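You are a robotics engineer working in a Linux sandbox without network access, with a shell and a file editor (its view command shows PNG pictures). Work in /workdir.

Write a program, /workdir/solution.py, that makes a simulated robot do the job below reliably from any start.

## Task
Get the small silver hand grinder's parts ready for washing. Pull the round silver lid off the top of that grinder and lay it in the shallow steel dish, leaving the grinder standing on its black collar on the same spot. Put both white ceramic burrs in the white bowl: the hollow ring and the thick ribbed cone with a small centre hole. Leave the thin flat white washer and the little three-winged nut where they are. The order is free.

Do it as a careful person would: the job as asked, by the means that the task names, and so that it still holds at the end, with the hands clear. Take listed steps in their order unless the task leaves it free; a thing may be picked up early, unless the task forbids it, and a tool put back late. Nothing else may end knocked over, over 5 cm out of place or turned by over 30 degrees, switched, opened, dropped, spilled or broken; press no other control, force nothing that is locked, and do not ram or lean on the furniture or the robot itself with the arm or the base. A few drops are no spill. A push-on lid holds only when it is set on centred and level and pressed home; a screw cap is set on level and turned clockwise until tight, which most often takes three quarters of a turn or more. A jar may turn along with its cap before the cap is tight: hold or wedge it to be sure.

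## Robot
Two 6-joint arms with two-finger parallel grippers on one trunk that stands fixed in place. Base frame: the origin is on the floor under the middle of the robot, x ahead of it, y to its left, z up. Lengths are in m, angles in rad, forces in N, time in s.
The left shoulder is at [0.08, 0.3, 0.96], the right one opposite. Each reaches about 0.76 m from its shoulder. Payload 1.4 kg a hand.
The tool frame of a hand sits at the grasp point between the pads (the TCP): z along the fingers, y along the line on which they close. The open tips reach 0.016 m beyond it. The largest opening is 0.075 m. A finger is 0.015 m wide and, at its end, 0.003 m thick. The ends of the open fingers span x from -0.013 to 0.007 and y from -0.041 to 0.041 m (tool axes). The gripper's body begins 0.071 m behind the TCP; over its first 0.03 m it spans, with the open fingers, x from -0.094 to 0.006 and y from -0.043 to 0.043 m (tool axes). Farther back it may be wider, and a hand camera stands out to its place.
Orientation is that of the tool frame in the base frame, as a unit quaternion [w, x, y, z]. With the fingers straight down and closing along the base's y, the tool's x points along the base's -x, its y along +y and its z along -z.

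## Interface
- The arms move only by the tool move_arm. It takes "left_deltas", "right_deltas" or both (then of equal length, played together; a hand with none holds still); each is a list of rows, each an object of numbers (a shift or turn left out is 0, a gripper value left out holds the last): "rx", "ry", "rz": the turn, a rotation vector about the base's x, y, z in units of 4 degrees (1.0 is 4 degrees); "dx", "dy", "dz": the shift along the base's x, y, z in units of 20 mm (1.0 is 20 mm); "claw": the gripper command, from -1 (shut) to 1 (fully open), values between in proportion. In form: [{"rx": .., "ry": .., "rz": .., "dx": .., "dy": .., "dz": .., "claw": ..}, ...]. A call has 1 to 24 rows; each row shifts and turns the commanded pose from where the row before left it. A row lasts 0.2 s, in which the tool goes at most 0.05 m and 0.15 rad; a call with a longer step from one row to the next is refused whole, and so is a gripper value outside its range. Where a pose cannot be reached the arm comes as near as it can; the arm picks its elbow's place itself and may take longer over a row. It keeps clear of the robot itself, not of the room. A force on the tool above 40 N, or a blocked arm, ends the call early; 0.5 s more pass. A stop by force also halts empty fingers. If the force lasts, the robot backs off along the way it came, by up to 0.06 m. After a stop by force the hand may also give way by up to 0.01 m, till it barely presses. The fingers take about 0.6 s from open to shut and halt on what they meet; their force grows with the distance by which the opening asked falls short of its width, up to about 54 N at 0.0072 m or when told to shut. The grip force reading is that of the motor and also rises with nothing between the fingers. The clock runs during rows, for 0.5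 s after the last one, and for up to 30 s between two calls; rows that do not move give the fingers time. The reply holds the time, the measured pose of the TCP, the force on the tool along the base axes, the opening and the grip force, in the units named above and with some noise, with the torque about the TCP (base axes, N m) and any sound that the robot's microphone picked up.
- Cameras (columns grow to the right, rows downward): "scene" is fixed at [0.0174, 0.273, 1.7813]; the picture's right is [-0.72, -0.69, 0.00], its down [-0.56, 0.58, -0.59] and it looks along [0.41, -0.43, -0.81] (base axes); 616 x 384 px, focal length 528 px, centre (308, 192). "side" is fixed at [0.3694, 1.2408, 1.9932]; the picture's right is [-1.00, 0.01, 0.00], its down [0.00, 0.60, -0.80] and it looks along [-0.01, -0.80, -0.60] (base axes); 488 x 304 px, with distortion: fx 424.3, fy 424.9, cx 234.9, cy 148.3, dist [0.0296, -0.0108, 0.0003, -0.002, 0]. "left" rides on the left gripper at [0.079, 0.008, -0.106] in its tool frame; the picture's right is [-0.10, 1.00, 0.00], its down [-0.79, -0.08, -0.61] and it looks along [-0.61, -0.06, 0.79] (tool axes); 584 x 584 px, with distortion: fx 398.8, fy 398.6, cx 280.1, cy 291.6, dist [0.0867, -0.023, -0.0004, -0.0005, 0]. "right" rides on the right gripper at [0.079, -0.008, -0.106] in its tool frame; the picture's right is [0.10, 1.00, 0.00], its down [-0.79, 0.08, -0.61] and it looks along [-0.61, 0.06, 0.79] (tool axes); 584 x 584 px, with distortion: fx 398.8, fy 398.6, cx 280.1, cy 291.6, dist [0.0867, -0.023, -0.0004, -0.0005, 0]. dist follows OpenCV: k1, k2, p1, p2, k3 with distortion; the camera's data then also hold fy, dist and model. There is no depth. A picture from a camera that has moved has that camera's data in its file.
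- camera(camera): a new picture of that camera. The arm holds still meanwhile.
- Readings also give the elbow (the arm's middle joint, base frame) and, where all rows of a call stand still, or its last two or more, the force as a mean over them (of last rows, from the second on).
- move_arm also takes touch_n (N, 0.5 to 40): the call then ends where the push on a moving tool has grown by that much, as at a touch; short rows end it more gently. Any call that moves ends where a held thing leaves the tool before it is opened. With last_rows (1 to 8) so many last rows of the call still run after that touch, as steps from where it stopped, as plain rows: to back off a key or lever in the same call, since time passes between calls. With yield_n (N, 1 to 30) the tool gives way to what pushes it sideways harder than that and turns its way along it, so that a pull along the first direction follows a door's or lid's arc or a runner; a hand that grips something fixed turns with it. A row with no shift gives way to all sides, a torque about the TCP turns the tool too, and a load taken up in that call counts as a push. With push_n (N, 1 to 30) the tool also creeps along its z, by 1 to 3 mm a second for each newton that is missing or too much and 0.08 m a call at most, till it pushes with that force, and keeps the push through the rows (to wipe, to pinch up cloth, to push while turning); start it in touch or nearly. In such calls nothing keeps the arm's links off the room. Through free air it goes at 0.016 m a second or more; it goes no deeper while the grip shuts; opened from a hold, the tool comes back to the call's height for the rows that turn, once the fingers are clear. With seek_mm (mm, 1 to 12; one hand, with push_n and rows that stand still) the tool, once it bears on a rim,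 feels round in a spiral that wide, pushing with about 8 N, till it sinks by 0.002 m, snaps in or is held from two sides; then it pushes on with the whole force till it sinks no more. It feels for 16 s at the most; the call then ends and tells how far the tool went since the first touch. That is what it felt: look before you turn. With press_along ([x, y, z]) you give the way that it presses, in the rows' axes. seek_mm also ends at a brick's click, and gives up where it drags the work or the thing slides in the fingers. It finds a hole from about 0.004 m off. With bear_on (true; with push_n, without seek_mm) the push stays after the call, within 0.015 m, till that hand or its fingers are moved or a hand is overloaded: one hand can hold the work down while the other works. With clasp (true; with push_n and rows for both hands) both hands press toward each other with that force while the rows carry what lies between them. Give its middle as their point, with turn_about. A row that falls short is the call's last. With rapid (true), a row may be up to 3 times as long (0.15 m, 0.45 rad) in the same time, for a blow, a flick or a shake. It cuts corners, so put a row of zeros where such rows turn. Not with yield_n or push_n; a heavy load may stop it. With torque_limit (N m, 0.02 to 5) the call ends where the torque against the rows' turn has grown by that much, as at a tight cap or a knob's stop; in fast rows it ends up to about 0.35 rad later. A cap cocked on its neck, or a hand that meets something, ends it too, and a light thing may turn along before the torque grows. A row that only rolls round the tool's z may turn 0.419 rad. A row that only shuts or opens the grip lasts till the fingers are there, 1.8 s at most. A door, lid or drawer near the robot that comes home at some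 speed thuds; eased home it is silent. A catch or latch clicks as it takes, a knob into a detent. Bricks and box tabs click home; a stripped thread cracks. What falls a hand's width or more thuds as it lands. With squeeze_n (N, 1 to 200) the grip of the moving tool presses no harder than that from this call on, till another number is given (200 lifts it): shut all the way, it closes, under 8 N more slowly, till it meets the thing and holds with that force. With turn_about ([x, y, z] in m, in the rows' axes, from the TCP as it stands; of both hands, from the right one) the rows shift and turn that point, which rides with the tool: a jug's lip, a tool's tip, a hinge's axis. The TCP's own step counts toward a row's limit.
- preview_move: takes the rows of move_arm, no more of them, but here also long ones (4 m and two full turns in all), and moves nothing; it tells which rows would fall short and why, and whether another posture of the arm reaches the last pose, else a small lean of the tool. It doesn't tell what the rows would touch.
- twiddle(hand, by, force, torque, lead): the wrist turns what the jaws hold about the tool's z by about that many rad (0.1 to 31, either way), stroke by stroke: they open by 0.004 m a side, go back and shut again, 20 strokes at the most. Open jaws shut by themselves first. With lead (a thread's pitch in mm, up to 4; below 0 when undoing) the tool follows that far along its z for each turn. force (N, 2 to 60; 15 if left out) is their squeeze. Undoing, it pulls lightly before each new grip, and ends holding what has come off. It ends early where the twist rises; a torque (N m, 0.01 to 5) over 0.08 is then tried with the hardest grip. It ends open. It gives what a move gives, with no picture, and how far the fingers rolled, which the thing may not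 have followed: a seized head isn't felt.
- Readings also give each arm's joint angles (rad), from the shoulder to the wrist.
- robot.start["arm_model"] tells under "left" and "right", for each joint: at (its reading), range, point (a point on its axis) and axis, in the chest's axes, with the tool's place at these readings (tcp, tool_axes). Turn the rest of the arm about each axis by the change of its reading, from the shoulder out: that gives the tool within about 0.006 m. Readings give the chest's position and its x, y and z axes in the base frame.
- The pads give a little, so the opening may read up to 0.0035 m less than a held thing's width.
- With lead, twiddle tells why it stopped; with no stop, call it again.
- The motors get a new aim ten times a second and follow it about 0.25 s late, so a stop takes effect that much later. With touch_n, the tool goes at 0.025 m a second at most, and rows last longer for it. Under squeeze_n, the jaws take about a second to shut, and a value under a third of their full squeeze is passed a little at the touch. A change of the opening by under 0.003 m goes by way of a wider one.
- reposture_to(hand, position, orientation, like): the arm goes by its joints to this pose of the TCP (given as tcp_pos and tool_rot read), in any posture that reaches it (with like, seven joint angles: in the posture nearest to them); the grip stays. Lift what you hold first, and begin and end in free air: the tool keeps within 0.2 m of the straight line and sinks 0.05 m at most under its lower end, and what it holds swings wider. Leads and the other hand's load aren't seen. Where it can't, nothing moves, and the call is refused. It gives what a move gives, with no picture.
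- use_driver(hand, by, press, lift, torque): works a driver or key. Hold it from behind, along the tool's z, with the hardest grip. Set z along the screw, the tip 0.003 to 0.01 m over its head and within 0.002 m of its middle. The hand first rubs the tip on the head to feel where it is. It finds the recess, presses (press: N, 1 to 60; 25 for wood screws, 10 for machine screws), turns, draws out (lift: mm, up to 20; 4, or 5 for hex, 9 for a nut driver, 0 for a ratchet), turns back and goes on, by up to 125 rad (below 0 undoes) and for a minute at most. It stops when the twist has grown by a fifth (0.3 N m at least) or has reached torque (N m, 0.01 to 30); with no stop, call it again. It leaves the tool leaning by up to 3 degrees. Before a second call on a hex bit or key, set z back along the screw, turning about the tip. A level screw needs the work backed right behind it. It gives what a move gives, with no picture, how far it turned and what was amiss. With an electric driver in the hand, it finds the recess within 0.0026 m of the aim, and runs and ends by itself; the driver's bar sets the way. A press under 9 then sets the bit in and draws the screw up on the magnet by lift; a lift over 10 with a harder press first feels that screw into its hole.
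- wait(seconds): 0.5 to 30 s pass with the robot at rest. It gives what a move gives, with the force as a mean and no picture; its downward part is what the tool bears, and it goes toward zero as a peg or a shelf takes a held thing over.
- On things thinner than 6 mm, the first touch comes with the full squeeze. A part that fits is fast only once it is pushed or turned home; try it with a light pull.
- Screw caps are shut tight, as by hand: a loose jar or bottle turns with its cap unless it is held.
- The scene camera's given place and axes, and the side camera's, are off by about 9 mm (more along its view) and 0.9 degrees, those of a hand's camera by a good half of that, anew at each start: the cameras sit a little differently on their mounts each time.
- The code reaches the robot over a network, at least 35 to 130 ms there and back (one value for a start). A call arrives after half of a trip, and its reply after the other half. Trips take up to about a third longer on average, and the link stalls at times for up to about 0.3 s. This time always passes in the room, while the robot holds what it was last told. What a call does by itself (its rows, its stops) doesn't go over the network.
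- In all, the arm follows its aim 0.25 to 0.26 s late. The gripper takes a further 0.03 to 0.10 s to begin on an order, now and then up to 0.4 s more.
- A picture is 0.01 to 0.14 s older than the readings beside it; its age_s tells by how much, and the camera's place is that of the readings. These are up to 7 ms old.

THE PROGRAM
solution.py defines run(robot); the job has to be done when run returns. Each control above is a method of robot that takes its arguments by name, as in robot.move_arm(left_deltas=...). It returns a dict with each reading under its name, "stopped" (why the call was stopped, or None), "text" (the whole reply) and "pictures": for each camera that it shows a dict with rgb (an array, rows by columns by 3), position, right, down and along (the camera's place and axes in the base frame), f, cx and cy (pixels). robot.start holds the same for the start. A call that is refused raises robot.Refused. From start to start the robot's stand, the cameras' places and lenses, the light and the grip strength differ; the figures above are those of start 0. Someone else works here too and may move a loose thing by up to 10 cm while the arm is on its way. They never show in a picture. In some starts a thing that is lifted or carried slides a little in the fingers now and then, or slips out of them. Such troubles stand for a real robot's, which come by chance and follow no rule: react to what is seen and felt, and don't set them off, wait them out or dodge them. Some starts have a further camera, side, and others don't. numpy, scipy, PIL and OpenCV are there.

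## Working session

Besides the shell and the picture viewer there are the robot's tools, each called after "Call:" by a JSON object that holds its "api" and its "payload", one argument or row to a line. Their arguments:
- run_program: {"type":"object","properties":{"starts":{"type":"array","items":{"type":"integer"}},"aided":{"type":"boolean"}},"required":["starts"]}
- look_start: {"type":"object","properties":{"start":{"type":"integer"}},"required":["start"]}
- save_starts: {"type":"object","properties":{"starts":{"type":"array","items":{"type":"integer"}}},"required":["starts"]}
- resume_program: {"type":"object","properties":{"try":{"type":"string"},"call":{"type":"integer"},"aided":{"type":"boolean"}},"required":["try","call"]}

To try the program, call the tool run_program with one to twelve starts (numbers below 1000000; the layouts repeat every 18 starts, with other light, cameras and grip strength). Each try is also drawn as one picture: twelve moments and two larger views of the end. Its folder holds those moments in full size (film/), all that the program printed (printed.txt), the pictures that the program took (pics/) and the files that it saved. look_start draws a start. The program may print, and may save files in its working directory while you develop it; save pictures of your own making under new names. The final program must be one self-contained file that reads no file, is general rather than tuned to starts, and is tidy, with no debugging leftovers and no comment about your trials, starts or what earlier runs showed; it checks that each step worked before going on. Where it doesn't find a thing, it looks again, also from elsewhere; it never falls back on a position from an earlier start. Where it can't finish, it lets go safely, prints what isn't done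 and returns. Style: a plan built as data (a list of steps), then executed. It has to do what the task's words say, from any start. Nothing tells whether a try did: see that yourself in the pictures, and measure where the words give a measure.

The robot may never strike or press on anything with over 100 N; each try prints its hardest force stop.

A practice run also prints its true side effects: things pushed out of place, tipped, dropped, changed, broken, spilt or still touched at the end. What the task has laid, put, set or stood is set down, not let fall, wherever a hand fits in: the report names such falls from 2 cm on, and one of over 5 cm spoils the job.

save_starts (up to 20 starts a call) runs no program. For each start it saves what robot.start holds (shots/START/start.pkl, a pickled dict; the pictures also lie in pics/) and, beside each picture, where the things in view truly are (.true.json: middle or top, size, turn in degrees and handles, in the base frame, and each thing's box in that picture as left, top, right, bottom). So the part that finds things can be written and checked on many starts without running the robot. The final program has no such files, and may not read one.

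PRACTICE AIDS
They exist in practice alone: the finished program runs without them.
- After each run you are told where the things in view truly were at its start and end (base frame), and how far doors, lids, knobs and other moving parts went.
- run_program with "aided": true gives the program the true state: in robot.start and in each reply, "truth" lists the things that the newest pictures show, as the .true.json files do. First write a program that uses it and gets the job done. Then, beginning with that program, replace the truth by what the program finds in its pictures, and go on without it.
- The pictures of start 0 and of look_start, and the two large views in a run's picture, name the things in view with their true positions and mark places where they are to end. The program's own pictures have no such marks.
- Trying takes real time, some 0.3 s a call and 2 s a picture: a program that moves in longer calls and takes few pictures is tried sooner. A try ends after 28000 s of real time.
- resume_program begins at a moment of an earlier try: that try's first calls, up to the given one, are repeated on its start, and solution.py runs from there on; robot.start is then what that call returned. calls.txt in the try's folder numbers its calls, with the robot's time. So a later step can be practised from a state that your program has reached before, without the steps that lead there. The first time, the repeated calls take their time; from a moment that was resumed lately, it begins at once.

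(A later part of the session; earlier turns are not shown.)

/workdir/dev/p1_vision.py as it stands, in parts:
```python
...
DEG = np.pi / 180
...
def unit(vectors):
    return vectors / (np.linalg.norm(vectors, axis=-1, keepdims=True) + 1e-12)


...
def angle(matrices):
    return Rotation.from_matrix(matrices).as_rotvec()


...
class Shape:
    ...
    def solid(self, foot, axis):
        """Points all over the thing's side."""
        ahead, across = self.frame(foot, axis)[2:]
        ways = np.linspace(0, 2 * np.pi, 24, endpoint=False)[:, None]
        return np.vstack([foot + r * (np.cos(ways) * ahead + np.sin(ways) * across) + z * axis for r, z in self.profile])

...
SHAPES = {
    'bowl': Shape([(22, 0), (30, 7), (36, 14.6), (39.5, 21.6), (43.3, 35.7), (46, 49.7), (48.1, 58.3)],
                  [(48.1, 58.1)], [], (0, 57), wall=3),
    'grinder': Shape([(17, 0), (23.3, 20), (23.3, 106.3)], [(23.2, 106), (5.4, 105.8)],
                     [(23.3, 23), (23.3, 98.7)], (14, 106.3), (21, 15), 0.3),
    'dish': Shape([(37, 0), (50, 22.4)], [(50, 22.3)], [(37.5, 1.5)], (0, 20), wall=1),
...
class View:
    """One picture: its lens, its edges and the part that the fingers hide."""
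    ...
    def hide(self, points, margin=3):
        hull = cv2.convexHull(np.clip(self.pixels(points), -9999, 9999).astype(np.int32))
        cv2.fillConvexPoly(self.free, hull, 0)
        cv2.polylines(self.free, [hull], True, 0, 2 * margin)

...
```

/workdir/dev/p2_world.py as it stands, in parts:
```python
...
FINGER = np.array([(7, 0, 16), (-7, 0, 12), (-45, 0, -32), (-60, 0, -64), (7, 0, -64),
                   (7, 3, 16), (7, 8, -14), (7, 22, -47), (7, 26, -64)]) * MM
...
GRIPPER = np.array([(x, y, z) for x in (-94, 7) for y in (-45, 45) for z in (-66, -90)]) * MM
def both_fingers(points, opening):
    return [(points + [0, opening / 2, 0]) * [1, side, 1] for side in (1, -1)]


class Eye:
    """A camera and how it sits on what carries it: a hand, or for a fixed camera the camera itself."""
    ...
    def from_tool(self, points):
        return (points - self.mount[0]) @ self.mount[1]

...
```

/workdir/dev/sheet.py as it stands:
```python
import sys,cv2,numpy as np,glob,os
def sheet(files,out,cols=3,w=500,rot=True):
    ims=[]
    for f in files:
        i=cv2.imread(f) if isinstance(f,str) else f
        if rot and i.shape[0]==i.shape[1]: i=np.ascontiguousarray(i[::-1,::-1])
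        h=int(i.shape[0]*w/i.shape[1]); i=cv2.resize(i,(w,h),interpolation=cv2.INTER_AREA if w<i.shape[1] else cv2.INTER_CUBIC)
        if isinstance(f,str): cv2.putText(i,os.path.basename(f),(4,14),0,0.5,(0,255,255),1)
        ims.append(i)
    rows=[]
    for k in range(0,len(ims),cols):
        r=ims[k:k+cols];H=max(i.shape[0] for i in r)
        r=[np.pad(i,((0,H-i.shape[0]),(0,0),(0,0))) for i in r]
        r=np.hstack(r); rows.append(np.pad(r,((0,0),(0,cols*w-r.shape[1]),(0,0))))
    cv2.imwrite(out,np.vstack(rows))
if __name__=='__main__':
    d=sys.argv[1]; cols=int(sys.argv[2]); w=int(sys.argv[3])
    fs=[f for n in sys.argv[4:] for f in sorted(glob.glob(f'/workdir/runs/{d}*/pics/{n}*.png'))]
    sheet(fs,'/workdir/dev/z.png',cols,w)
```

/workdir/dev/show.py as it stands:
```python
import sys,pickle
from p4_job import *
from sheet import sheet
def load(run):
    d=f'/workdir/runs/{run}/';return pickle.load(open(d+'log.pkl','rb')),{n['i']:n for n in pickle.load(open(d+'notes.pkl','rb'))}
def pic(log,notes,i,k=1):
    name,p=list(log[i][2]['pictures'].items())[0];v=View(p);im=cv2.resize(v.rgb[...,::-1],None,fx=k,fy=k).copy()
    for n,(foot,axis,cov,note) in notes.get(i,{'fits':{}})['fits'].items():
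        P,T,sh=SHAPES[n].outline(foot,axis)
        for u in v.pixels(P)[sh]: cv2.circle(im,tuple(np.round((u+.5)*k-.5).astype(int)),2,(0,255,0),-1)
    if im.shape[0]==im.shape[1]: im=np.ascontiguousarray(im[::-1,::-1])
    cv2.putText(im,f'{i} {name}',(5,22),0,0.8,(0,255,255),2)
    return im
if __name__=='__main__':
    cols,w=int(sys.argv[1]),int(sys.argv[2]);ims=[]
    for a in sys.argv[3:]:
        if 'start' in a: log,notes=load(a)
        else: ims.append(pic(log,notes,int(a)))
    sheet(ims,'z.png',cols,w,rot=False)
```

View /workdir/runs/010_start4/film.png

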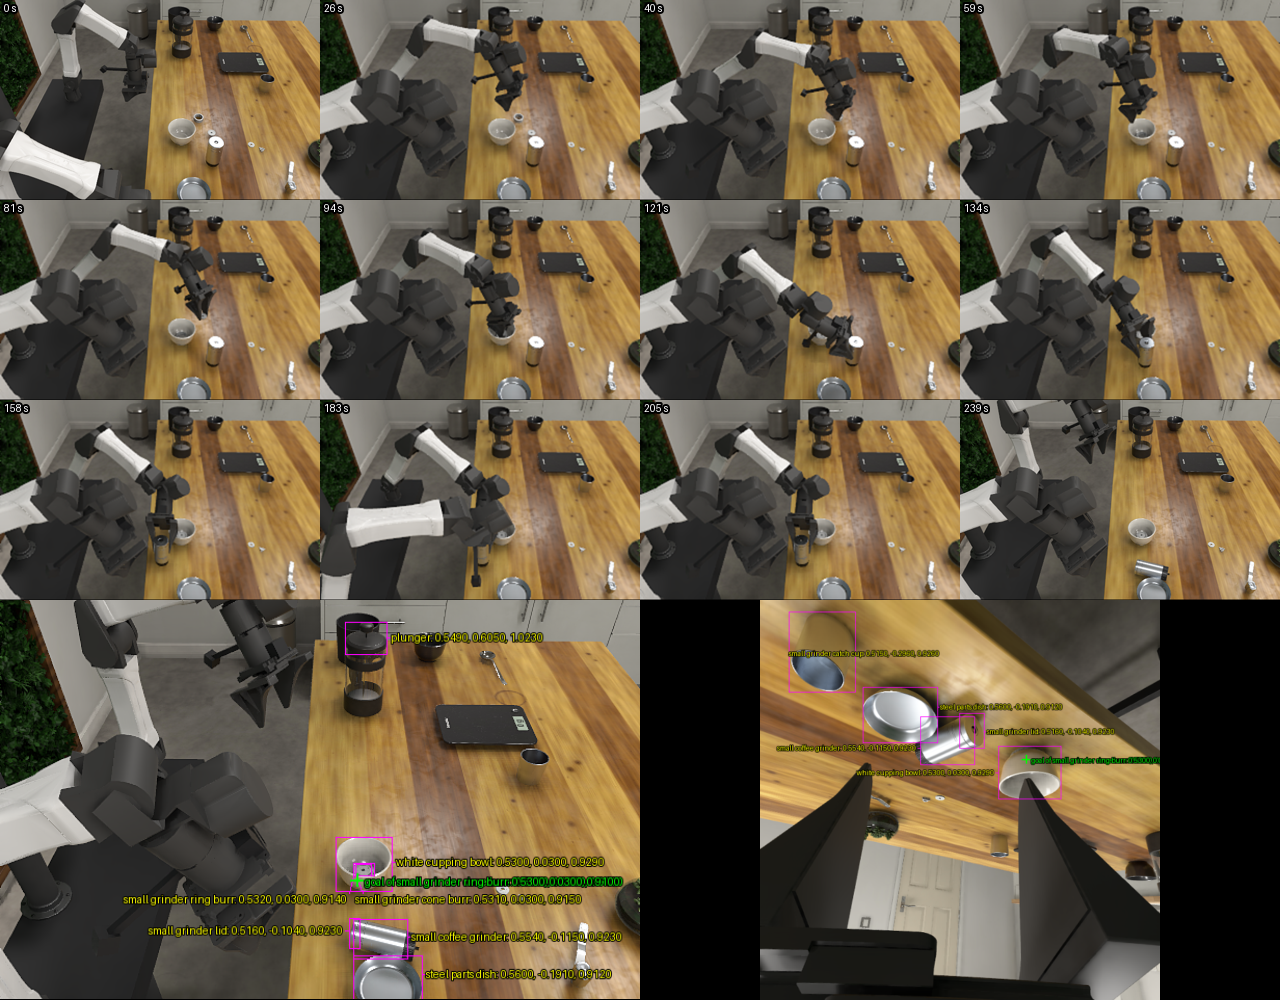

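```bash
cd /workdir/dev; python3 show.py 4 400 010_start4 66 68 97 111 112 113 116 120 122 144 153 155; python3 - <<'E'
import pickle,numpy as np
log=pickle.load(open('/workdir/runs/010_start4/log.pkl','rb'))
for i in (66,68,75,80,84,90,95,97,111,116,120,122,144,147,149,151,153,155,158):
    T={t['name']:t for t in log[i][2].get('truth',[])}
    print(i,[(k[-8:],v['centre'],{a:b for a,b in v.items() if a not in('name','centre','box','size','box_px')}) for k,v in T.items() if k.endswith('coffee grinder') ][:1], [v['centre'] for k,v in T.items() if k.endswith('grinder lid')])
E
```

```text
66 [(' grinder', [0.63, -0.07, 0.961], {'yaw': 90.0, 'tilt': 0, 'foot_top_z': [0.923, 0.999]})] [[0.63, -0.07, 1.0]]
68 [(' grinder', [0.63, -0.07, 0.961], {'yaw': 90.0, 'tilt': 0, 'foot_top_z': [0.922, 0.999]})] [[0.63, -0.069, 1.0]]
75 [(' grinder', [0.63, -0.069, 0.965], {'yaw': 90.0, 'tilt': 0, 'foot_top_z': [0.927, 1.003]})] [[0.63, -0.068, 1.004]]
80 [(' grinder', [0.58, -0.08, 0.968], {'yaw': 70.0, 'tilt': 1, 'foot_top_z': [0.929, 1.006]})] [[0.579, -0.08, 1.007]]
84 [(' grinder', [0.538, -0.078, 0.965], {'yaw': 50.0, 'tilt': 1, 'foot_top_z': [0.927, 1.003]})] [[0.538, -0.077, 1.004]]
90 [(' grinder', [0.5, -0.075, 0.967], {'yaw': 31.0, 'tilt': 1, 'foot_top_z': [0.929, 1.006]})] [[0.499, -0.075, 1.007]]
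95 [(' grinder', [0.46, -0.067, 0.968], {'yaw': 11.0, 'tilt': 2, 'foot_top_z': [0.929, 1.007]})] [[0.459, -0.066, 1.007]]
97 [(' grinder', [0.461, -0.068, 0.961], {'yaw': 11.0, 'tilt': 2, 'foot_top_z': [0.921, 1.0]})] [[0.461, -0.067, 1.0]]
111 [(' grinder', [0.463, -0.069, 0.961], {'yaw': 10.0, 'tilt': 4, 'foot_top_z': [0.921, 1.0]})] [[0.461, -0.067, 1.0]]
116 [(' grinder', [0.462, -0.069, 0.961], {'yaw': 10.0, 'tilt': 5, 'foot_top_z': [0.921, 1.001]})] [[0.461, -0.066, 1.0]]
120 [(' grinder', [0.462, -0.07, 0.961], {'yaw': 10.0, 'tilt': 5, 'foot_top_z': [0.921, 1.001]})] [[0.46, -0.067, 1.0]]
122 [(' grinder', [0.463, -0.069, 0.96], {'yaw': 10.0, 'tilt': 7, 'foot_top_z': [0.92, 1.001]})] [[0.461, -0.065, 1.0]]
144 [(' grinder', [0.461, -0.063, 0.961], {'yaw': 12.0, 'tilt': 3, 'foot_top_z': [0.921, 1.0]})] [[0.461, -0.061, 1.0]]
147 [(' grinder', [0.514, -0.074, 0.964], {'yaw': 38.0, 'tilt': 3, 'foot_top_z': [0.925, 1.003]})] [[0.513, -0.073, 1.003]]
149 [(' grinder', [0.558, -0.069, 0.969], {'yaw': 58.0, 'tilt': 2, 'foot_top_z': [0.93, 1.008]})] [[0.557, -0.068, 1.008]]
151 [(' grinder', [0.59, -0.073, 0.966], {'yaw': 76.0, 'tilt': 2, 'foot_top_z': [0.927, 1.005]})] [[0.588, -0.072, 1.005]]
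153 [(' grinder', [0.628, -0.068, 0.966], {'yaw': 91.0, 'tilt': 2, 'foot_top_z': [0.927, 1.005]})] [[0.626, -0.068, 1.006]]
155 [(' grinder', [0.631, -0.068, 0.961], {'yaw': 91.0, 'tilt': 4, 'foot_top_z': [0.921, 1.001]})] [[0.628, -0.067, 1.0]]
158 [(' grinder', [0.554, -0.115, 0.923], {'yaw': -105.0, 'tilt': 90, 'foot_top_z': [0.891, 0.956]})] [[0.516, -0.104, 0.923]]
```

View /workdir/dev/z.png

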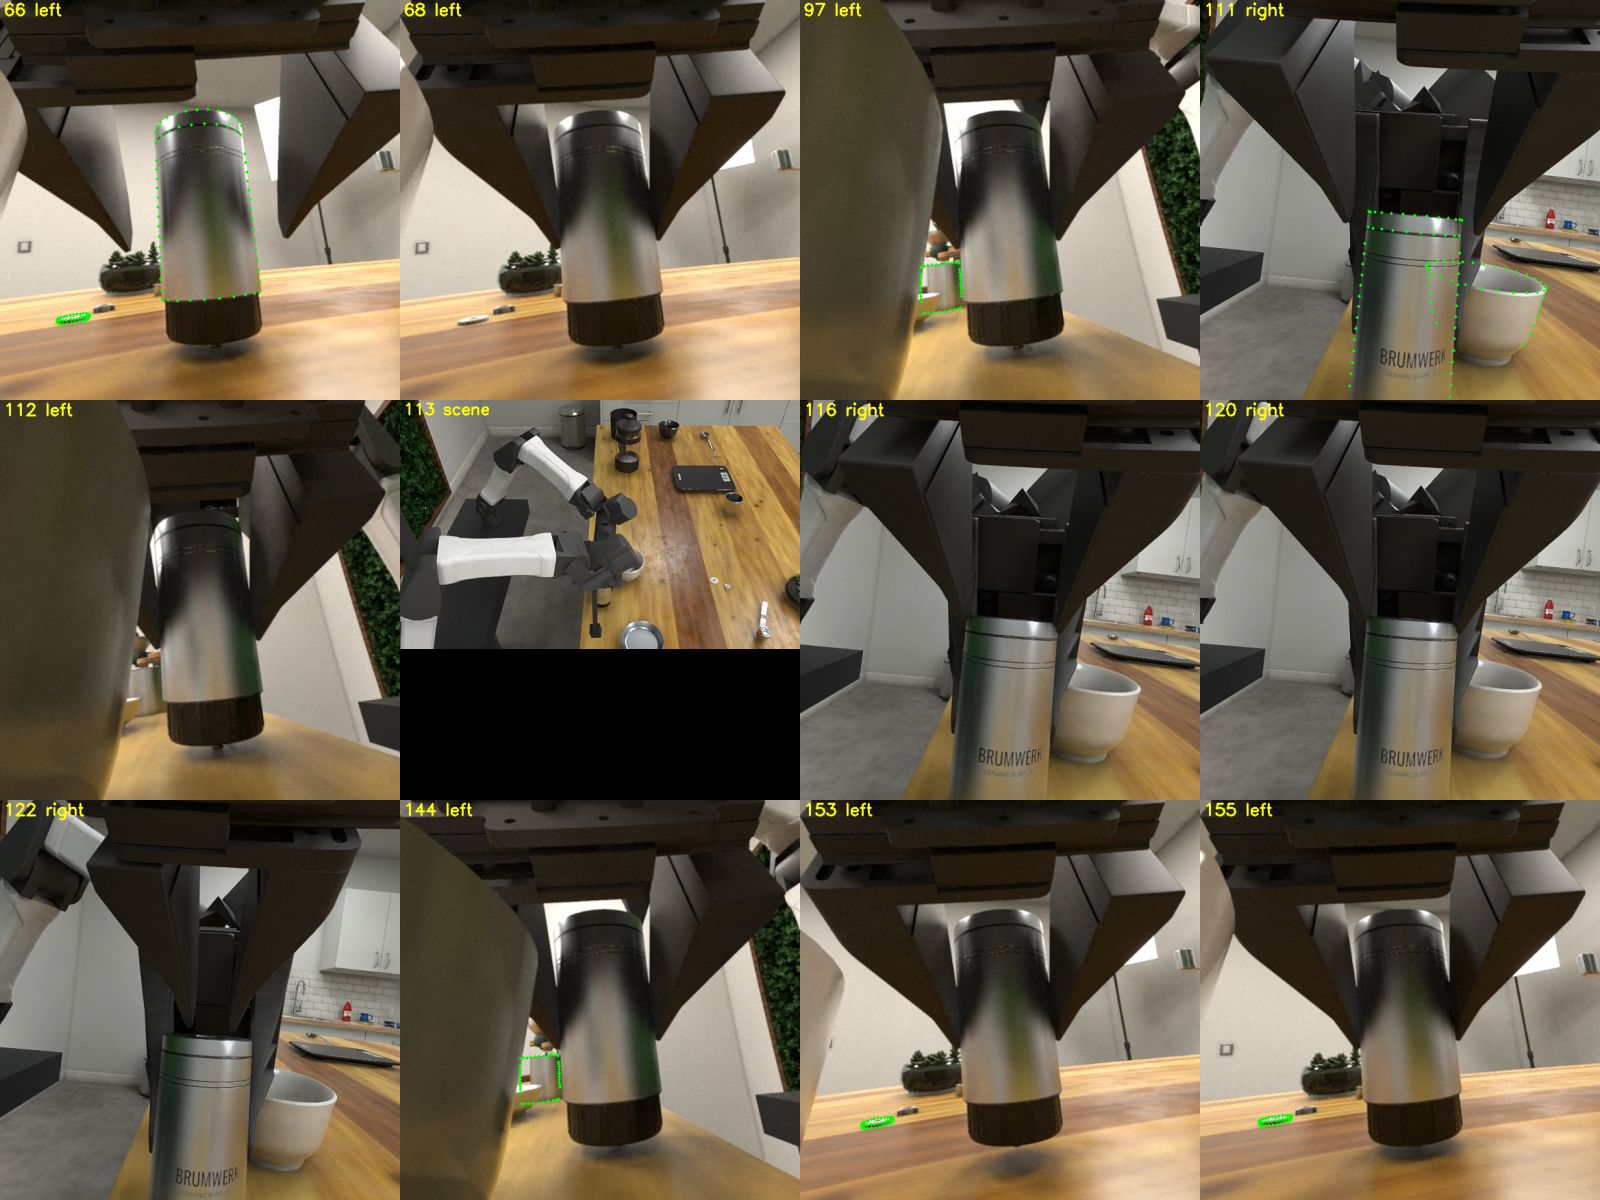

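```bash
cd /workdir/dev; cat > t9.py <<'E'
from show import *
log,notes=load('010_start4')
np.set_printoptions(precision=2,suppress=True,linewidth=200)
def V(i): return View(list(log[i][2]['pictures'].values())[0])
ims=[V(i).rgb[::-1,::-1,::-1][400:540,220:400] for i in (66,97,155)]
ims=[cv2.resize(np.clip((im/255.)**0.6*255,0,255).astype(np.uint8),None,fx=3,fy=3,interpolation=cv2.INTER_CUBIC) for im in ims]
top=[cv2.resize(np.clip((V(i).rgb[::-1,::-1,::-1][270:400,200:380+40][:, -180-20:-20]/255.)**0.5*255,0,255).astype(np.uint8),None,fx=3,fy=3,interpolation=cv2.INTER_CUBIC) for i in (111,116,120)]
cv2.imwrite('z.png',np.vstack([np.hstack(ims),np.hstack(top)]))
n=notes[66];a=V(66);e=Eye('left',list(log[66][2]['pictures'].values())[0]);e.told,e.mount=n['told'],n['mount']
for op in (0.075,0.046):
    for part in both_fingers(FINGER,op)+[GRIPPER]: a.hide(e.from_tool(part),12)
f=n['fits']['grinder'];a.hide(SHAPES['grinder'].solid(f[0],f[1]),20)
K=np.array([[a.focal[0],0,a.centre[0]],[0,a.focal[1],a.centre[1]],[0,0,1]])
def rays(p): 
    u=cv2.undistortPoints(p.reshape(-1,1,2).astype(float),K,np.array(a.dist)).reshape(-1,2);return unit(np.c_[u,np.ones(len(u))])
g0=a.light.astype(np.uint8);p0=cv2.goodFeaturesToTrack(g0,300,0.003,8,mask=a.free).reshape(-1,2)
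r0=rays(p0);high=r0@f[1]>0.02
for i in (64,68,75,153,155):
    b=V(i);p1,ok,err=cv2.calcOpticalFlowPyrLK(g0,b.light.astype(np.uint8),p0,None,winSize=(21,21),maxLevel=3)
    pb,ok2,_=cv2.calcOpticalFlowPyrLK(b.light.astype(np.uint8),g0,p1,None,winSize=(21,21),maxLevel=3)
    k=high&(ok.ravel()>0)&(np.linalg.norm(pb-p0,axis=1)<0.5);r1=rays(p1)[k];w=np.ones(k.sum())
    for it in range(10):
        R=Rotation.align_vectors(r0[k],r1,w)[0].as_matrix();d=np.linalg.norm(r1@R.T-r0[k],axis=1);w=1/(1+(d/0.002)**2)
    print(i,k.sum(),(d<0.002).sum(),'seen',a.axes@angle(R)/DEG,'read',angle(b.axes@a.axes.T)/DEG,'shift',(b.place-a.place)*1e3)
E
python3 t9.py
```

```text
64 11 6 seen [ 0.57 -1.22  0.38] read [0.03 0.01 0.37] shift [-22.2   1.2  10.8]
68 2 2 seen [ 0.22 -0.11 -0.18] read [ 0.42 -0.05 -0.28] shift [0.7 1.4 0.7]
75 3 3 seen [ 0.27 -0.4  -0.11] read [ 0.32  0.12 -0.43] shift [-0.3  1.4  7. ]
153 2 2 seen [-0.45 -0.02  0.29] read [0.51 0.95 0.16] shift [-1.9  2.3  9.3]
155 3 3 seen [-0.31 -0.44  0.34] read [-0.5  -0.78  0.37] shift [ 1.8  0.9 -1. ]
```

View /workdir/dev/z.png

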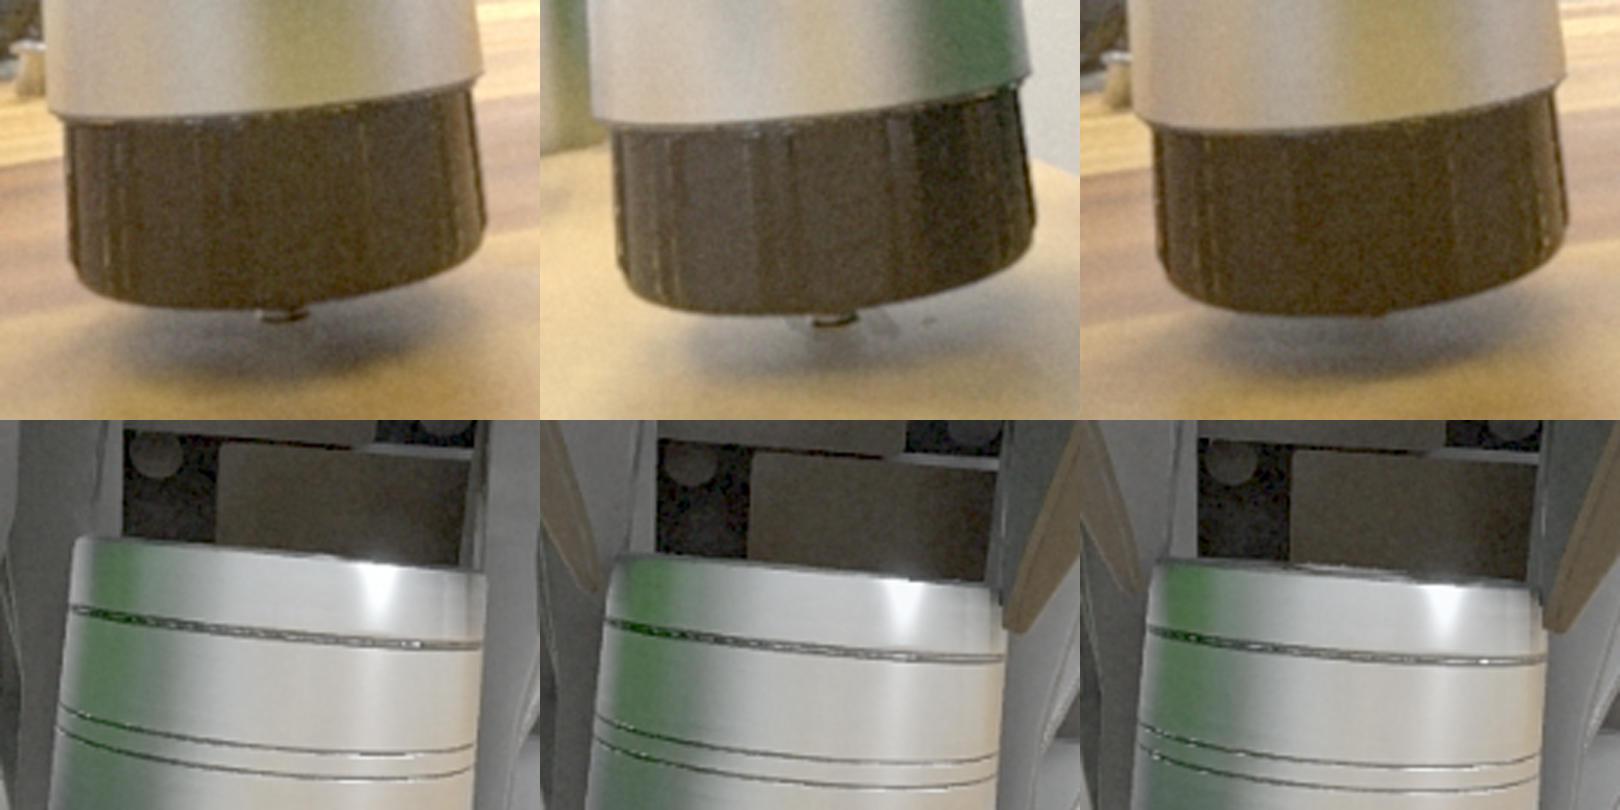

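```bash
cd /workdir/runs; for r in 004_start0 005_start0 005_start1 005_start2 006_start2 006_start4 007_start4; do echo == $r; head -c 1500 $r/printed.txt | cut -c1-200; ls $r/pics | grep png | tr '\n' ' '; done; cat ../dev/x3.py ../dev/x4.py
```

```text
== 004_start0
calib 1.0
survey l [ 3.3 -2.  10.8 -1.8 -4.8 -0.1] ring 0.87/4* cone 0.86/1* bowl 0.82/0* wash 0.66/1*
calib 0.9652777777777778
survey r [ 2.5  0.3 -5.5 -1.3  2.6 -2.9] cone 0.86/2 bowl 0.84/1 dish 0.85/1* grin 0.73/0* wash 0.63/2*
cone [0.5121 0.0722 0.9752] -35.836224558899836 28.0
hover l [-4.1 -6.2  6.6 -2.3 -6.2  0.3] cone 0.90/2 ring 0.82/1 wash 0.74/21 bowl 0.49/7
rnd l [-5.7 -5.2  8.1 -2.5 -5.7  0.2] cone 0.90/3 ring 0.82/1 wash 0.82/7 bowl 0.40/3
rnd l [-7.1 -5.7  8.9 -2.4 -5.6 -0.1] cone 0.89/3 ring 0.84/1 wash 0.62/4 bowl 0.34/1
rnd l [-7.9 -5.1  9.1 -2.5 -5.6 -0.3] cone 0.91/2 ring 0.81/1 bowl 0.75/0 wash 0.78/6
rnd l [-8.6 -5.6  7.8 -2.5 -5.  -0.3] cone 0.89/2 ring 0.83/1 wash 0.69/3 bowl 0.44/10
rnd l [-9.7 -7.   7.8 -2.8 -5.2 -0.4] cone 0.90/2 ring 0.80/0 wash 0.74/3 bowl 0.60/9
rnd l [-9.6 -5.5  8.3 -2.6 -5.1 -0.3] cone 0.89/3 ring 0.83/0 wash 0.75/2
rnd l [-9.7 -5.6  8.9 -2.6 -5.  -0.4] cone 0.90/2 ring 0.84/0 wash 0.74/2 bowl 0.39/0
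rnd l [-9.6 -6.   7.6 -2.5 -5.  -0.4] cone 0.90/1 ring 0.87/1 wash 0.77/2 bowl 0.52/1
grinder [ 0.4968 -0.0733  1.0499] 27.43433851630722 28.0
hover r [ 8.5  7.  -1.9 -0.3  2.1 -2.8] cone 0.81/4 bowl 0.46/12
rnd r [ 3.   3.4 -8.  -1.5  2.3 -4.1] grin 0.85/4 cone 0.81/3 ring 0.55/8
rnd r [ 0.5  4.6 -8.1 -1.3  2.6 -4. ] cone 0.89/1 grin 0.75/1 bowl 0.51/1
rnd r [ 1.4  3.4 -7.5 -1.2  2.3 -4.3] cone 0.91/1 grin 0.80/0 bowl 0.52/1
rnd r [ 2.   1.8 -7.6 -1.3  2.1 -3.9] cone 0.85/1 grin 0.83/0 bowl 0.39/6 ring 0.57/17
rnd r [ 0.3  3.3 -
000_left.png 000_right.png 000_scene.png 000_side.png 004_left.png 007_left.png 008_left.png 013_right.png 015_right.png 016_right.png 021_left.png 026_left.png 029_left.png 032_left.png 035_left.png 039_left.png 042_left.png 044_left.png 049_left.png 052_left.png 055_left.png 059_left.png 062_left.png 065_left.png 067_left.png 069_left.png 072_left.png 074_left.png 076_left.png 078_left.png 080_left.png 082_left.png 085_left.png 087_left.png 089_left.png 091_left.png 093_left.png 095_left.png 098_left.png 100_left.png 102_left.png 105_left.png 107_left.png 110_left.png 112_left.png 115_left.png 117_left.png 125_right.png 127_right.png 131_right.png 134_right.png 137_right.png 140_right.png 144_right.png 147_right.png 149_right.png 154_right.png 157_right.png 160_right.png 163_right.png 167_right.png 170_right.png 172_right.png 174_right.png 176_right.png 178_right.png 180_right.png 183_right.png 185_right.png 187_right.png 189_right.png 191_right.png 193_right.png 195_right.png 198_right.png 200_right.png 202_right.png 204_right.png 206_right.png 209_right.png 211_right.png 213_right.png 216_right.png 218_right.png 220_right.png == 005_start0
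calib 0.9722222222222222
6 survey l [ 1.3 -0.9 11.5 -1.7 -4.9 -0. ] ring 0.88/4* cone 0.86/1* bowl 0.83/1* wash 0.70/2* grin 0.68/1*
calib 0.9791666666666666
12 survey r [ 2.7  0.4 -7.2 -0.8  2.5 -3.1] cone 0.92/2 grin 0.72/1 bowl 0.71/3 dish 0.76/1*
pitch 34.0 dz 0.0005
14 hover r [ 2.1  1.2 -7.7 -1.   2.2 -3.5] grin 0.91/0 cone 0.84/0 ring 0.54/1
    settle [0.9 0.1 1.5] [ 0.3 -0.1  0.1] [-1.6  0.1  0.8]
    settle [ 0.1  1.  -2.2] [-0.3  0.   0. ] [6.  2.6 2.5]
    settle [-1.1 -1.9 -2.6] [-0.3  0.5 -0.1] [-1.1 -1.  -1.8]
    settle [-0.   1.4  0.5] [-0.  -0.2  0.3] [6.5 2.1 4.1]
19 near r [ 1.7  2.4 -8.1 -1.1  2.3 -3.7] grin 0.90/0 cone 0.80/0 ring 0.50/0
    settle [-0.2  0.2  2.8] [ 0.1 -0.3 -0.1] [0.6 0.4 2.9]
    settle [0.  0.8 0.5] [ 0.1 -0.2 -0.1] [0.4 0.5 3. ]
22 at r [ 1.1  3.6 -7.7 -1.1  2.4 -3.7] grin 0.91/0 cone 0.81/0
miss [-0.561   2.1612  0.9154]
    settle [-0.8  1.  -4.6] [-0.2  0.4 -0.2] [-9.6 -4.3 -5.3]
    settle [-1.4  0.4 -1.7] [-0.1  0.4  0.2] [6.3 4.1 2.8]
    settle [-1.4  0.4 -2.1] [-0.1  0.5 -0. ] [-6.7 -1.8 -4.1]
    settle [-1.4  0.5 -1.8] [-0.1  0.5  0.1] [ 1.8  0.9 -0.4]
shut 0.0456 20.6
4 [-1.  -0.5  0. ] [ 0.9  0.5 -0.4] 0.0456 [0.529, -0.07, 1.0] [0.529, -0.07, 0.961] []
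8 [-1.8 -1.2  1.8] [-7.1 -3.2 -5.1] 0.0456 [0.528, -0.071, 1.002] [0.527, -0.071, 0.963] []
12 [-1.3 -0.6  6.7] [-6.1 -2.3 -4.8] 0.0456 [0.528, -0.07, 1.007] [0.528, -0.071, 0.967] []
18 [ 0.7  0.2 16.3] [1.8 0.8 0.1] 0.0456 [0.53, -0.07, 1.016] [0.53, -0.07, 0.976] []
30
000_left.png 000_right.png 000_scene.png 000_side.png 003_left.png 005_left.png 006_left.png 011_right.png 013_right.png 014_right.png 017_right.png 023_right.png 026_right.png 032_left.png 034_right.png 037_right.png 039_right.png 041_right.png 043_right.png 046_right.png 047_left.png == 005_start1
calib 1.0
6 survey l [-0.8  0.5 -1.4  0.1  3.1 -0.1] cone 0.87/1* ring 0.85/1* cup 0.80/2* grin 0.77/1* bowl 0.70/0* wash 0.64/1*
calib 0.9861111111111112
12 survey r [-1.9  1.   1.3 -2.3 -0.7  1.6] bowl 0.89/1 cone 0.86/1 cup 0.68/0 grin 0.58/1 dish 0.73/1*
pitch 50.0 dz 0.0005
14 hover r [ 3.2  0.3 -1.7 -3.1 -0.6  3.3] cone 0.88/5 grin 0.72/1
    settle [-0.5 -0.3  0.8] [-0.1  0.1 -0.1] [-5.8 -3.4 -2.1]
16 near r [ 3.   1.  -2.  -3.5 -0.5  3.2] cone 0.88/1 grin 0.79/0
    settle [ 1.  -0.8  3.5] [ 0.1 -0.6 -0.2] [-1.5  0.2  0.6]
    settle [-0.9 -1.3 -4.3] [-0.4  0.6 -0.1] [-4.5 -1.6 -1.5]
    settle [2.4 0.1 2. ] [ 0.4 -0.1  0.1] [3.9 3.1 2. ]
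    settle [ 1.1  1.4 -0.3] [ 0.2 -0.   0.1] [5.4 2.2 3. ]
21 at r [ 1.4  1.6 -2.7 -3.7 -1.3  3.2] cone 0.89/1 grin 0.77/9
miss [-0.9485  2.3919 -0.8   ]
    settle [-0.8 -0.2 -2.7] [-0.2  0.7  0.1] [-3.2 -1.6 -0.4]
    settle [ 0.8 -1.1 -0.6] [-0.   0.2 -0.1] [ 3.3  1.3 -0.3]
    settle [0.1 1.6 0. ] [0.  0.1 0.1] [-8.7 -3.3 -4.2]
    settle [ 1.9 -0.7  0.5] [-0.1 -0.3  0.2] [5.9 1.7 1.6]
shut 0.0457 22.5
4 [-1.6 -0.5 -0.5] [-7.9 -2.5 -0.7] 0.0457 [0.628, -0.071, 1.0] [0.628, -0.071, 0.961] []
8 [-1.  -0.2  0. ] [-4.6 -1.6 -0.2] 0.0457 [0.629, -0.071, 1.0] [0.628, -0.071, 0.961] []
12 [-3.  -1.8  1.8] [-13.2  -4.5  -1. ] 0.0457 [0.627, -0.072, 1.002] [0.625, -0.073, 0.963] []
18 [-1.4  0.1 13. ] [-9.8 -4.4 -5.5] 0.0457 [0.629, -0.071, 1.013] [0.628, -0.071, 0.974] []
  HALT right stopped in row 6 (right hand): the held thing left th
000_left.png 000_right.png 000_scene.png 000_side.png 003_left.png 006_left.png 007_left.png 011_right.png 013_right.png 014_right.png 017_right.png 019_right.png 025_right.png 031_left.png 034_right.png 036_right.png 038_right.png 040_right.png 043_right.png 045_right.png 046_left.png == 005_start2
calib 0.9722222222222222
6 survey l [ 0.4 -0.3  6.1 -0.4 -2.3 -0.1] ring 0.88/1* cone 0.85/0* bowl 0.72/1* wash 0.71/1* grin 0.65/1* dish 0.57/1*
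calib 0.9583333333333334
12 survey r [ 3.   1.8 -0.8 -2.3  2.1 -0.5] cone 0.90/2 dish 0.72/1 bowl 0.72/3 grin 0.67/0 wash 0.58/2* cup 0.71/16*
pitch 40.0 dz -0.0025
14 hover r [ 1.2  0.9 -5.8 -2.2  1.8 -0.5] grin 0.85/2 cone 0.81/0 ring 0.38/1
    settle [-0.4  0.3  2.5] [ 0.3 -0.5  0.1] [-9.1 -4.5 -4.1]
    settle [0.8 0.5 2.2] [ 0.2 -0.3 -0. ] [-2.2  0.  -0.2]
    settle [ -2.4  -1.1 -12.8] [-1.   1.9 -0.3] [-3.  -1.5 -0.4]
    settle [2.3 2.8 6. ] [ 0.6 -1.   0.3] [-1.  -1.2 -1.5]
19 near r [ 0.9  1.4 -7.8 -2.2  1.6 -0.6] grin 0.79/1 cone 0.75/0
    settle [-1.2 -0.9 -6.9] [-0.4  0.7 -0.1] [-4.2 -2.4 -1.4]
    settle [-0.4 -0.2 -6. ] [-0.4  0.7 -0.1] [-11.5  -4.7  -5.3]
    settle [ 0.6 -0.4 -2.4] [-0.1  0.4 -0.1] [ 4.   2.8 -0.2]
    settle [ 0.7 -0.1  0.8] [ 0.1 -0.3 -0.2] [7.9 4.1 3.4]
24 at r [-0.1  2.7 -7.9 -2.2  1.6 -0.6] grin 0.85/1 cone 0.85/0
miss [-0.2591  1.3167  0.679 ]
    settle [-1.2  0.  -3.6] [-0.3  0.6 -0.1] [-6.  -0.8 -0.6]
    settle [ 0.2  0.1 -0.5] [ 0.   0.3 -0.1] [8.4 3.1 2. ]
shut 0.0455 23.0
4 [-0.4 -0.6 -0.3] [-1.6 -0.1 -0.2] 0.0455 [0.579, -0.069, 1.0] [0.579, -0.07, 0.961] []
8 [-3.2  0.1  0.1] [-3.  -1.4  0.3] 0.0455 [0.577, -0.071, 1.0] [0.576, -0.071, 0.961] []
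12 [ 0.2 -0.6  5.6] [9.1 4.1 3.7] 0.0455 [0.579, -0.07, 1.004] [0.578, -0.07, 0.965] []
18 [-0.6  0.1 14.2] [3.1 1.6 0.2] 0.0455 [0.579, -0
000_left.png 000_right.png 000_scene.png 000_side.png 003_left.png 006_left.png 007_left.png 011_right.png 013_right.png 014_right.png 017_right.png 023_right.png 029_right.png 033_left.png 035_right.png 037_right.png 039_right.png 042_right.png 044_right.png 046_right.png 047_left.png == 006_start2
calib 0.9722222222222222
6 survey l [ 0.4 -0.3  6.1 -0.4 -2.3 -0.1] ring 0.88/1* cone 0.85/0* bowl 0.72/1* wash 0.71/1* grin 0.64/1* dish 0.56/1*
calib 0.9652777777777778
12 survey r [ 2.1 -1.1 -4.2 -1.6  0.7 -0.2] cone 0.90/2 dish 0.83/1 bowl 0.77/1 wash 0.57/3* grin 0.47/10
pitch 42.0 dz -0.0025
14 hover r [ 1.9  0.7 -6.5 -1.7  0.8 -0.5] grin 0.80/1 cone 0.79/1
000_left.png 000_right.png 000_scene.png 000_side.png 003_left.png 006_left.png 007_left.png 011_right.png 013_right.png 014_right.png 017_right.png == 006_start4
calib 0.9722222222222222
6 survey l [ 0.2 -0.3  9.2  0.6 -2.3 -0.1] cone 0.86/1* ring 0.85/1* cup 0.79/2* grin 0.73/2* bowl 0.62/4* wash 0.56/1*
calib 0.9652777777777778
12 survey r [ 1.6  0.1 -3.6  0.6  0.5 -0.7] bowl 0.82/1 cone 0.76/1 grin 0.73/0 dish 0.79/1* cup 0.58/6
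pitch 52.0 dz 0.0005
14 hover r [ 1.7  1.1 -3.4  0.5  1.  -0.7] cone 0.90/1 grin 0.79/1
000_left.png 000_right.png 000_scene.png 000_side.png 003_left.png 006_left.png 007_left.png 011_right.png 013_right.png 014_right.png 017_right.png == 007_start4
True
True
True
  HALT right None ['right hand out of reach, approached as far as the arm can']
True
every row is in reach ['stopped', 'text', 'every row is in reach', 'truth', 'pictures']
000_left.png 000_right.png 000_scene.png 000_side.png 007_left.png 008_scene.png 011_left.png 012_scene.png 015_left.png 016_scene.png 020_left.png 021_scene.png from p3_arm import *
DZ = {0: 0.5, 1: 0.5, 2: -2.5}


def run(robot):
    arms = {n: Arm(robot, n) for n in ('left', 'right')}
    W = World([a.eye for a in arms.values()])
    def look(a, wanted=(), tag=''):
        v = View(robot.camera(camera=a.name)['pictures'][a.name])
        for f in both_fingers(FINGER, a.opening) + [GRIPPER]: v.hide(a.eye.from_tool(f))
        W.loosen(a.name, np.diag([.002] * 3 + [0.5 * DEG] * 3))
        y = a.read[1][:, 1]; W.loosen(a.name, np.r_[cross(y, a.read[1] @ [0.044, 0, 0.24]), y][None] * 0.7 * DEG)
        seen = W.study(a.eye, v, wanted)
        for b in arms.values(): b.error = W[b.name]
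        print(len(LOG.log) - 1, tag, a.name[0], np.round(W[a.name] * np.repeat([1e3, 1 / DEG], 3), 1), ' '.join(f"{n[:4]} {f.note[0]:.2f}/{f.note[1]:.0f}{'*' if f.note[2] else ''}" for n, f in seen.items()))
    for a, s in zip(arms.values(), (1, -1)):
        a.move((np.r_[a.pose[0][:2], 1.05], grip_axes(0, 10 * DEG)), (np.array([0.36, 0.23 * s, 1.12]), grip_axes(-30 * s * DEG, 28 * DEG)))
        vs, ws = [], []
        for w in (0.038, 0.075):
            a.claw(w); vs.append(View(robot.camera(camera=a.name)['pictures'][a.name])); ws.append(a.opening)
        print('calib', a.eye.calibrate(vs, ws))
        look(a, SHAPES, 'survey')
    a, L = arms['right'], arms['left']
    d = a.outward(W['grinder']); yaw = np.arctan2(d[1], d[0])
    dz = DZ[int(os.getcwd().split('start')[-1]) % 3] * MM
    def grasp(pitch, up=0, back=0):
        R = grip_axes(yaw, pitch)
        return W['grinder'] + UP * (0.099 + dz + up) - R @ [0.007, 0, 0.016] - back * d, R
    for pitch in np.arange(20, 70, 2) * DEG:
        if a.reaches(grasp(pitch, 0.03)): break
    print('pitch', pitch / DEG, 'dz', dz)
    a.move(grasp(pitch, 0.05, 0.04)); look(a, ['grinder'], 'hover')
    a.move(grasp(pitch, 0.025, 0.02))
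    for dv in ([0, 0, 4], [0, 0, 4], [0, 0, -4], [0, 0, -4], [0, 0, -1], [0, 0, -1], [0, 0, -1], [4, 0, 0], [4, 0, 0], [1, 0, 0], [-4, 0, 0], [-4, 0, 0], [0, 0, 2], [0, 0, 2], [0, 0, 2], [0, 0, 2], [0, 0, 2]):
        a.aim = a.aim[0] + np.array(dv) * MM, a.aim[1]
        a.send([dict(zip(('dx', 'dy', 'dz'), (np.array(dv) / 20).tolist()))])
        for k in range(3): a.send([{}])
import os
from p3_arm import *


def run(robot):
    L, R = arms = [Arm(robot, n) for n in ('left', 'right')]
    for a, s in zip(arms, (1, -1)):
        a.move((np.r_[a.pose[0][:2], 1.05], grip_axes(0, 10 * DEG)))
    L.move((np.array([0.42, 0.13, 1.20]), grip_axes(-80 * DEG, 50 * DEG)))
    P = np.array([0.52, -0.16, 1.10])
    for pitch, roll, w in ((80, 0, 0.047), (80, 90, 0.047), (80, -90, 0.075), (45, 0, 0.047)):
        A = grip_axes(0, pitch * DEG) @ turn([0, 0, roll * DEG])
        print(R.reaches((P, A)))
        R.move((P, A)); R.claw(w); robot.camera(camera='left'); robot.camera(camera='scene')
    # self-collision previews
    R.move((np.array([0.45, -0.1, 1.1]), grip_axes(60 * DEG, 40 * DEG)))
    L.move((np.array([0.42, 0.0, 1.05]), grip_axes(-60 * DEG, 70 * DEG)))
    r = robot.preview_move(left_deltas=[dict(dx=0.15, dy=-0.5)] * 12)
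    print(r['text'], list(r))
```

```bash
cd /workdir/runs; for r in 005_start0 005_start1 005_start2; do echo == $r; sed -n '/^shut/,$p' $r/printed.txt | cut -c1-160 | head -22; done; python3 - <<'E'
import cv2,numpy as np
fs=['005_start0/pics/034_right.png','005_start0/pics/037_right.png','005_start0/pics/041_right.png','005_start0/pics/046_right.png','005_start1/pics/034_right.png','005_start1/pics/036_right.png','005_start1/pics/040_right.png','005_start1/pics/045_right.png']
ims=[cv2.resize(cv2.imread(f)[::-1,::-1][200:460,160:420],(400,400),interpolation=cv2.INTER_CUBIC) for f in fs]
cv2.imwrite('../dev/z.png',np.vstack([np.hstack(ims[:4]),np.hstack(ims[4:])]))
E
```

```text
== 005_start0
shut 0.0456 20.6
4 [-1.  -0.5  0. ] [ 0.9  0.5 -0.4] 0.0456 [0.529, -0.07, 1.0] [0.529, -0.07, 0.961] []
8 [-1.8 -1.2  1.8] [-7.1 -3.2 -5.1] 0.0456 [0.528, -0.071, 1.002] [0.527, -0.071, 0.963] []
12 [-1.3 -0.6  6.7] [-6.1 -2.3 -4.8] 0.0456 [0.528, -0.07, 1.007] [0.528, -0.071, 0.967] []
18 [ 0.7  0.2 16.3] [1.8 0.8 0.1] 0.0456 [0.53, -0.07, 1.016] [0.53, -0.07, 0.976] []
30 [-0.3 -0.3 33. ] [-5.8 -2.8 -5.9] 0.0456 [0.529, -0.07, 1.033] [0.53, -0.07, 0.993] []
== 005_start1
shut 0.0457 22.5
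4 [-1.6 -0.5 -0.5] [-7.9 -2.5 -0.7] 0.0457 [0.628, -0.071, 1.0] [0.628, -0.071, 0.961] []
8 [-1.  -0.2  0. ] [-4.6 -1.6 -0.2] 0.0457 [0.629, -0.071, 1.0] [0.628, -0.071, 0.961] []
12 [-3.  -1.8  1.8] [-13.2  -4.5  -1. ] 0.0457 [0.627, -0.072, 1.002] [0.625, -0.073, 0.963] []
18 [-1.4  0.1 13. ] [-9.8 -4.4 -5.5] 0.0457 [0.629, -0.071, 1.013] [0.628, -0.071, 0.974] []
  HALT right stopped in row 6 (right hand): the held thing left the tool; the commanded pose is now the measured one []
30 [ 3.4  1.8 33.8] [-12.5  -3.8  -6. ] 0.0212 [0.629, -0.071, 1.0] [0.629, -0.071, 0.961] []
== 005_start2
shut 0.0455 23.0
4 [-0.4 -0.6 -0.3] [-1.6 -0.1 -0.2] 0.0455 [0.579, -0.069, 1.0] [0.579, -0.07, 0.961] []
8 [-3.2  0.1  0.1] [-3.  -1.4  0.3] 0.0455 [0.577, -0.071, 1.0] [0.576, -0.071, 0.961] []
12 [ 0.2 -0.6  5.6] [9.1 4.1 3.7] 0.0455 [0.579, -0.07, 1.004] [0.578, -0.07, 0.965] []
18 [-0.6  0.1 14.2] [3.1 1.6 0.2] 0.0455 [0.579, -0.07, 1.014] [0.579, -0.07, 0.974] []
30 [ 1.   0.8 27.1] [-5.4 -2.1 -4.5] 0.0455 [0.581, -0.069, 1.027] [0.581, -0.069, 0.988] []
```

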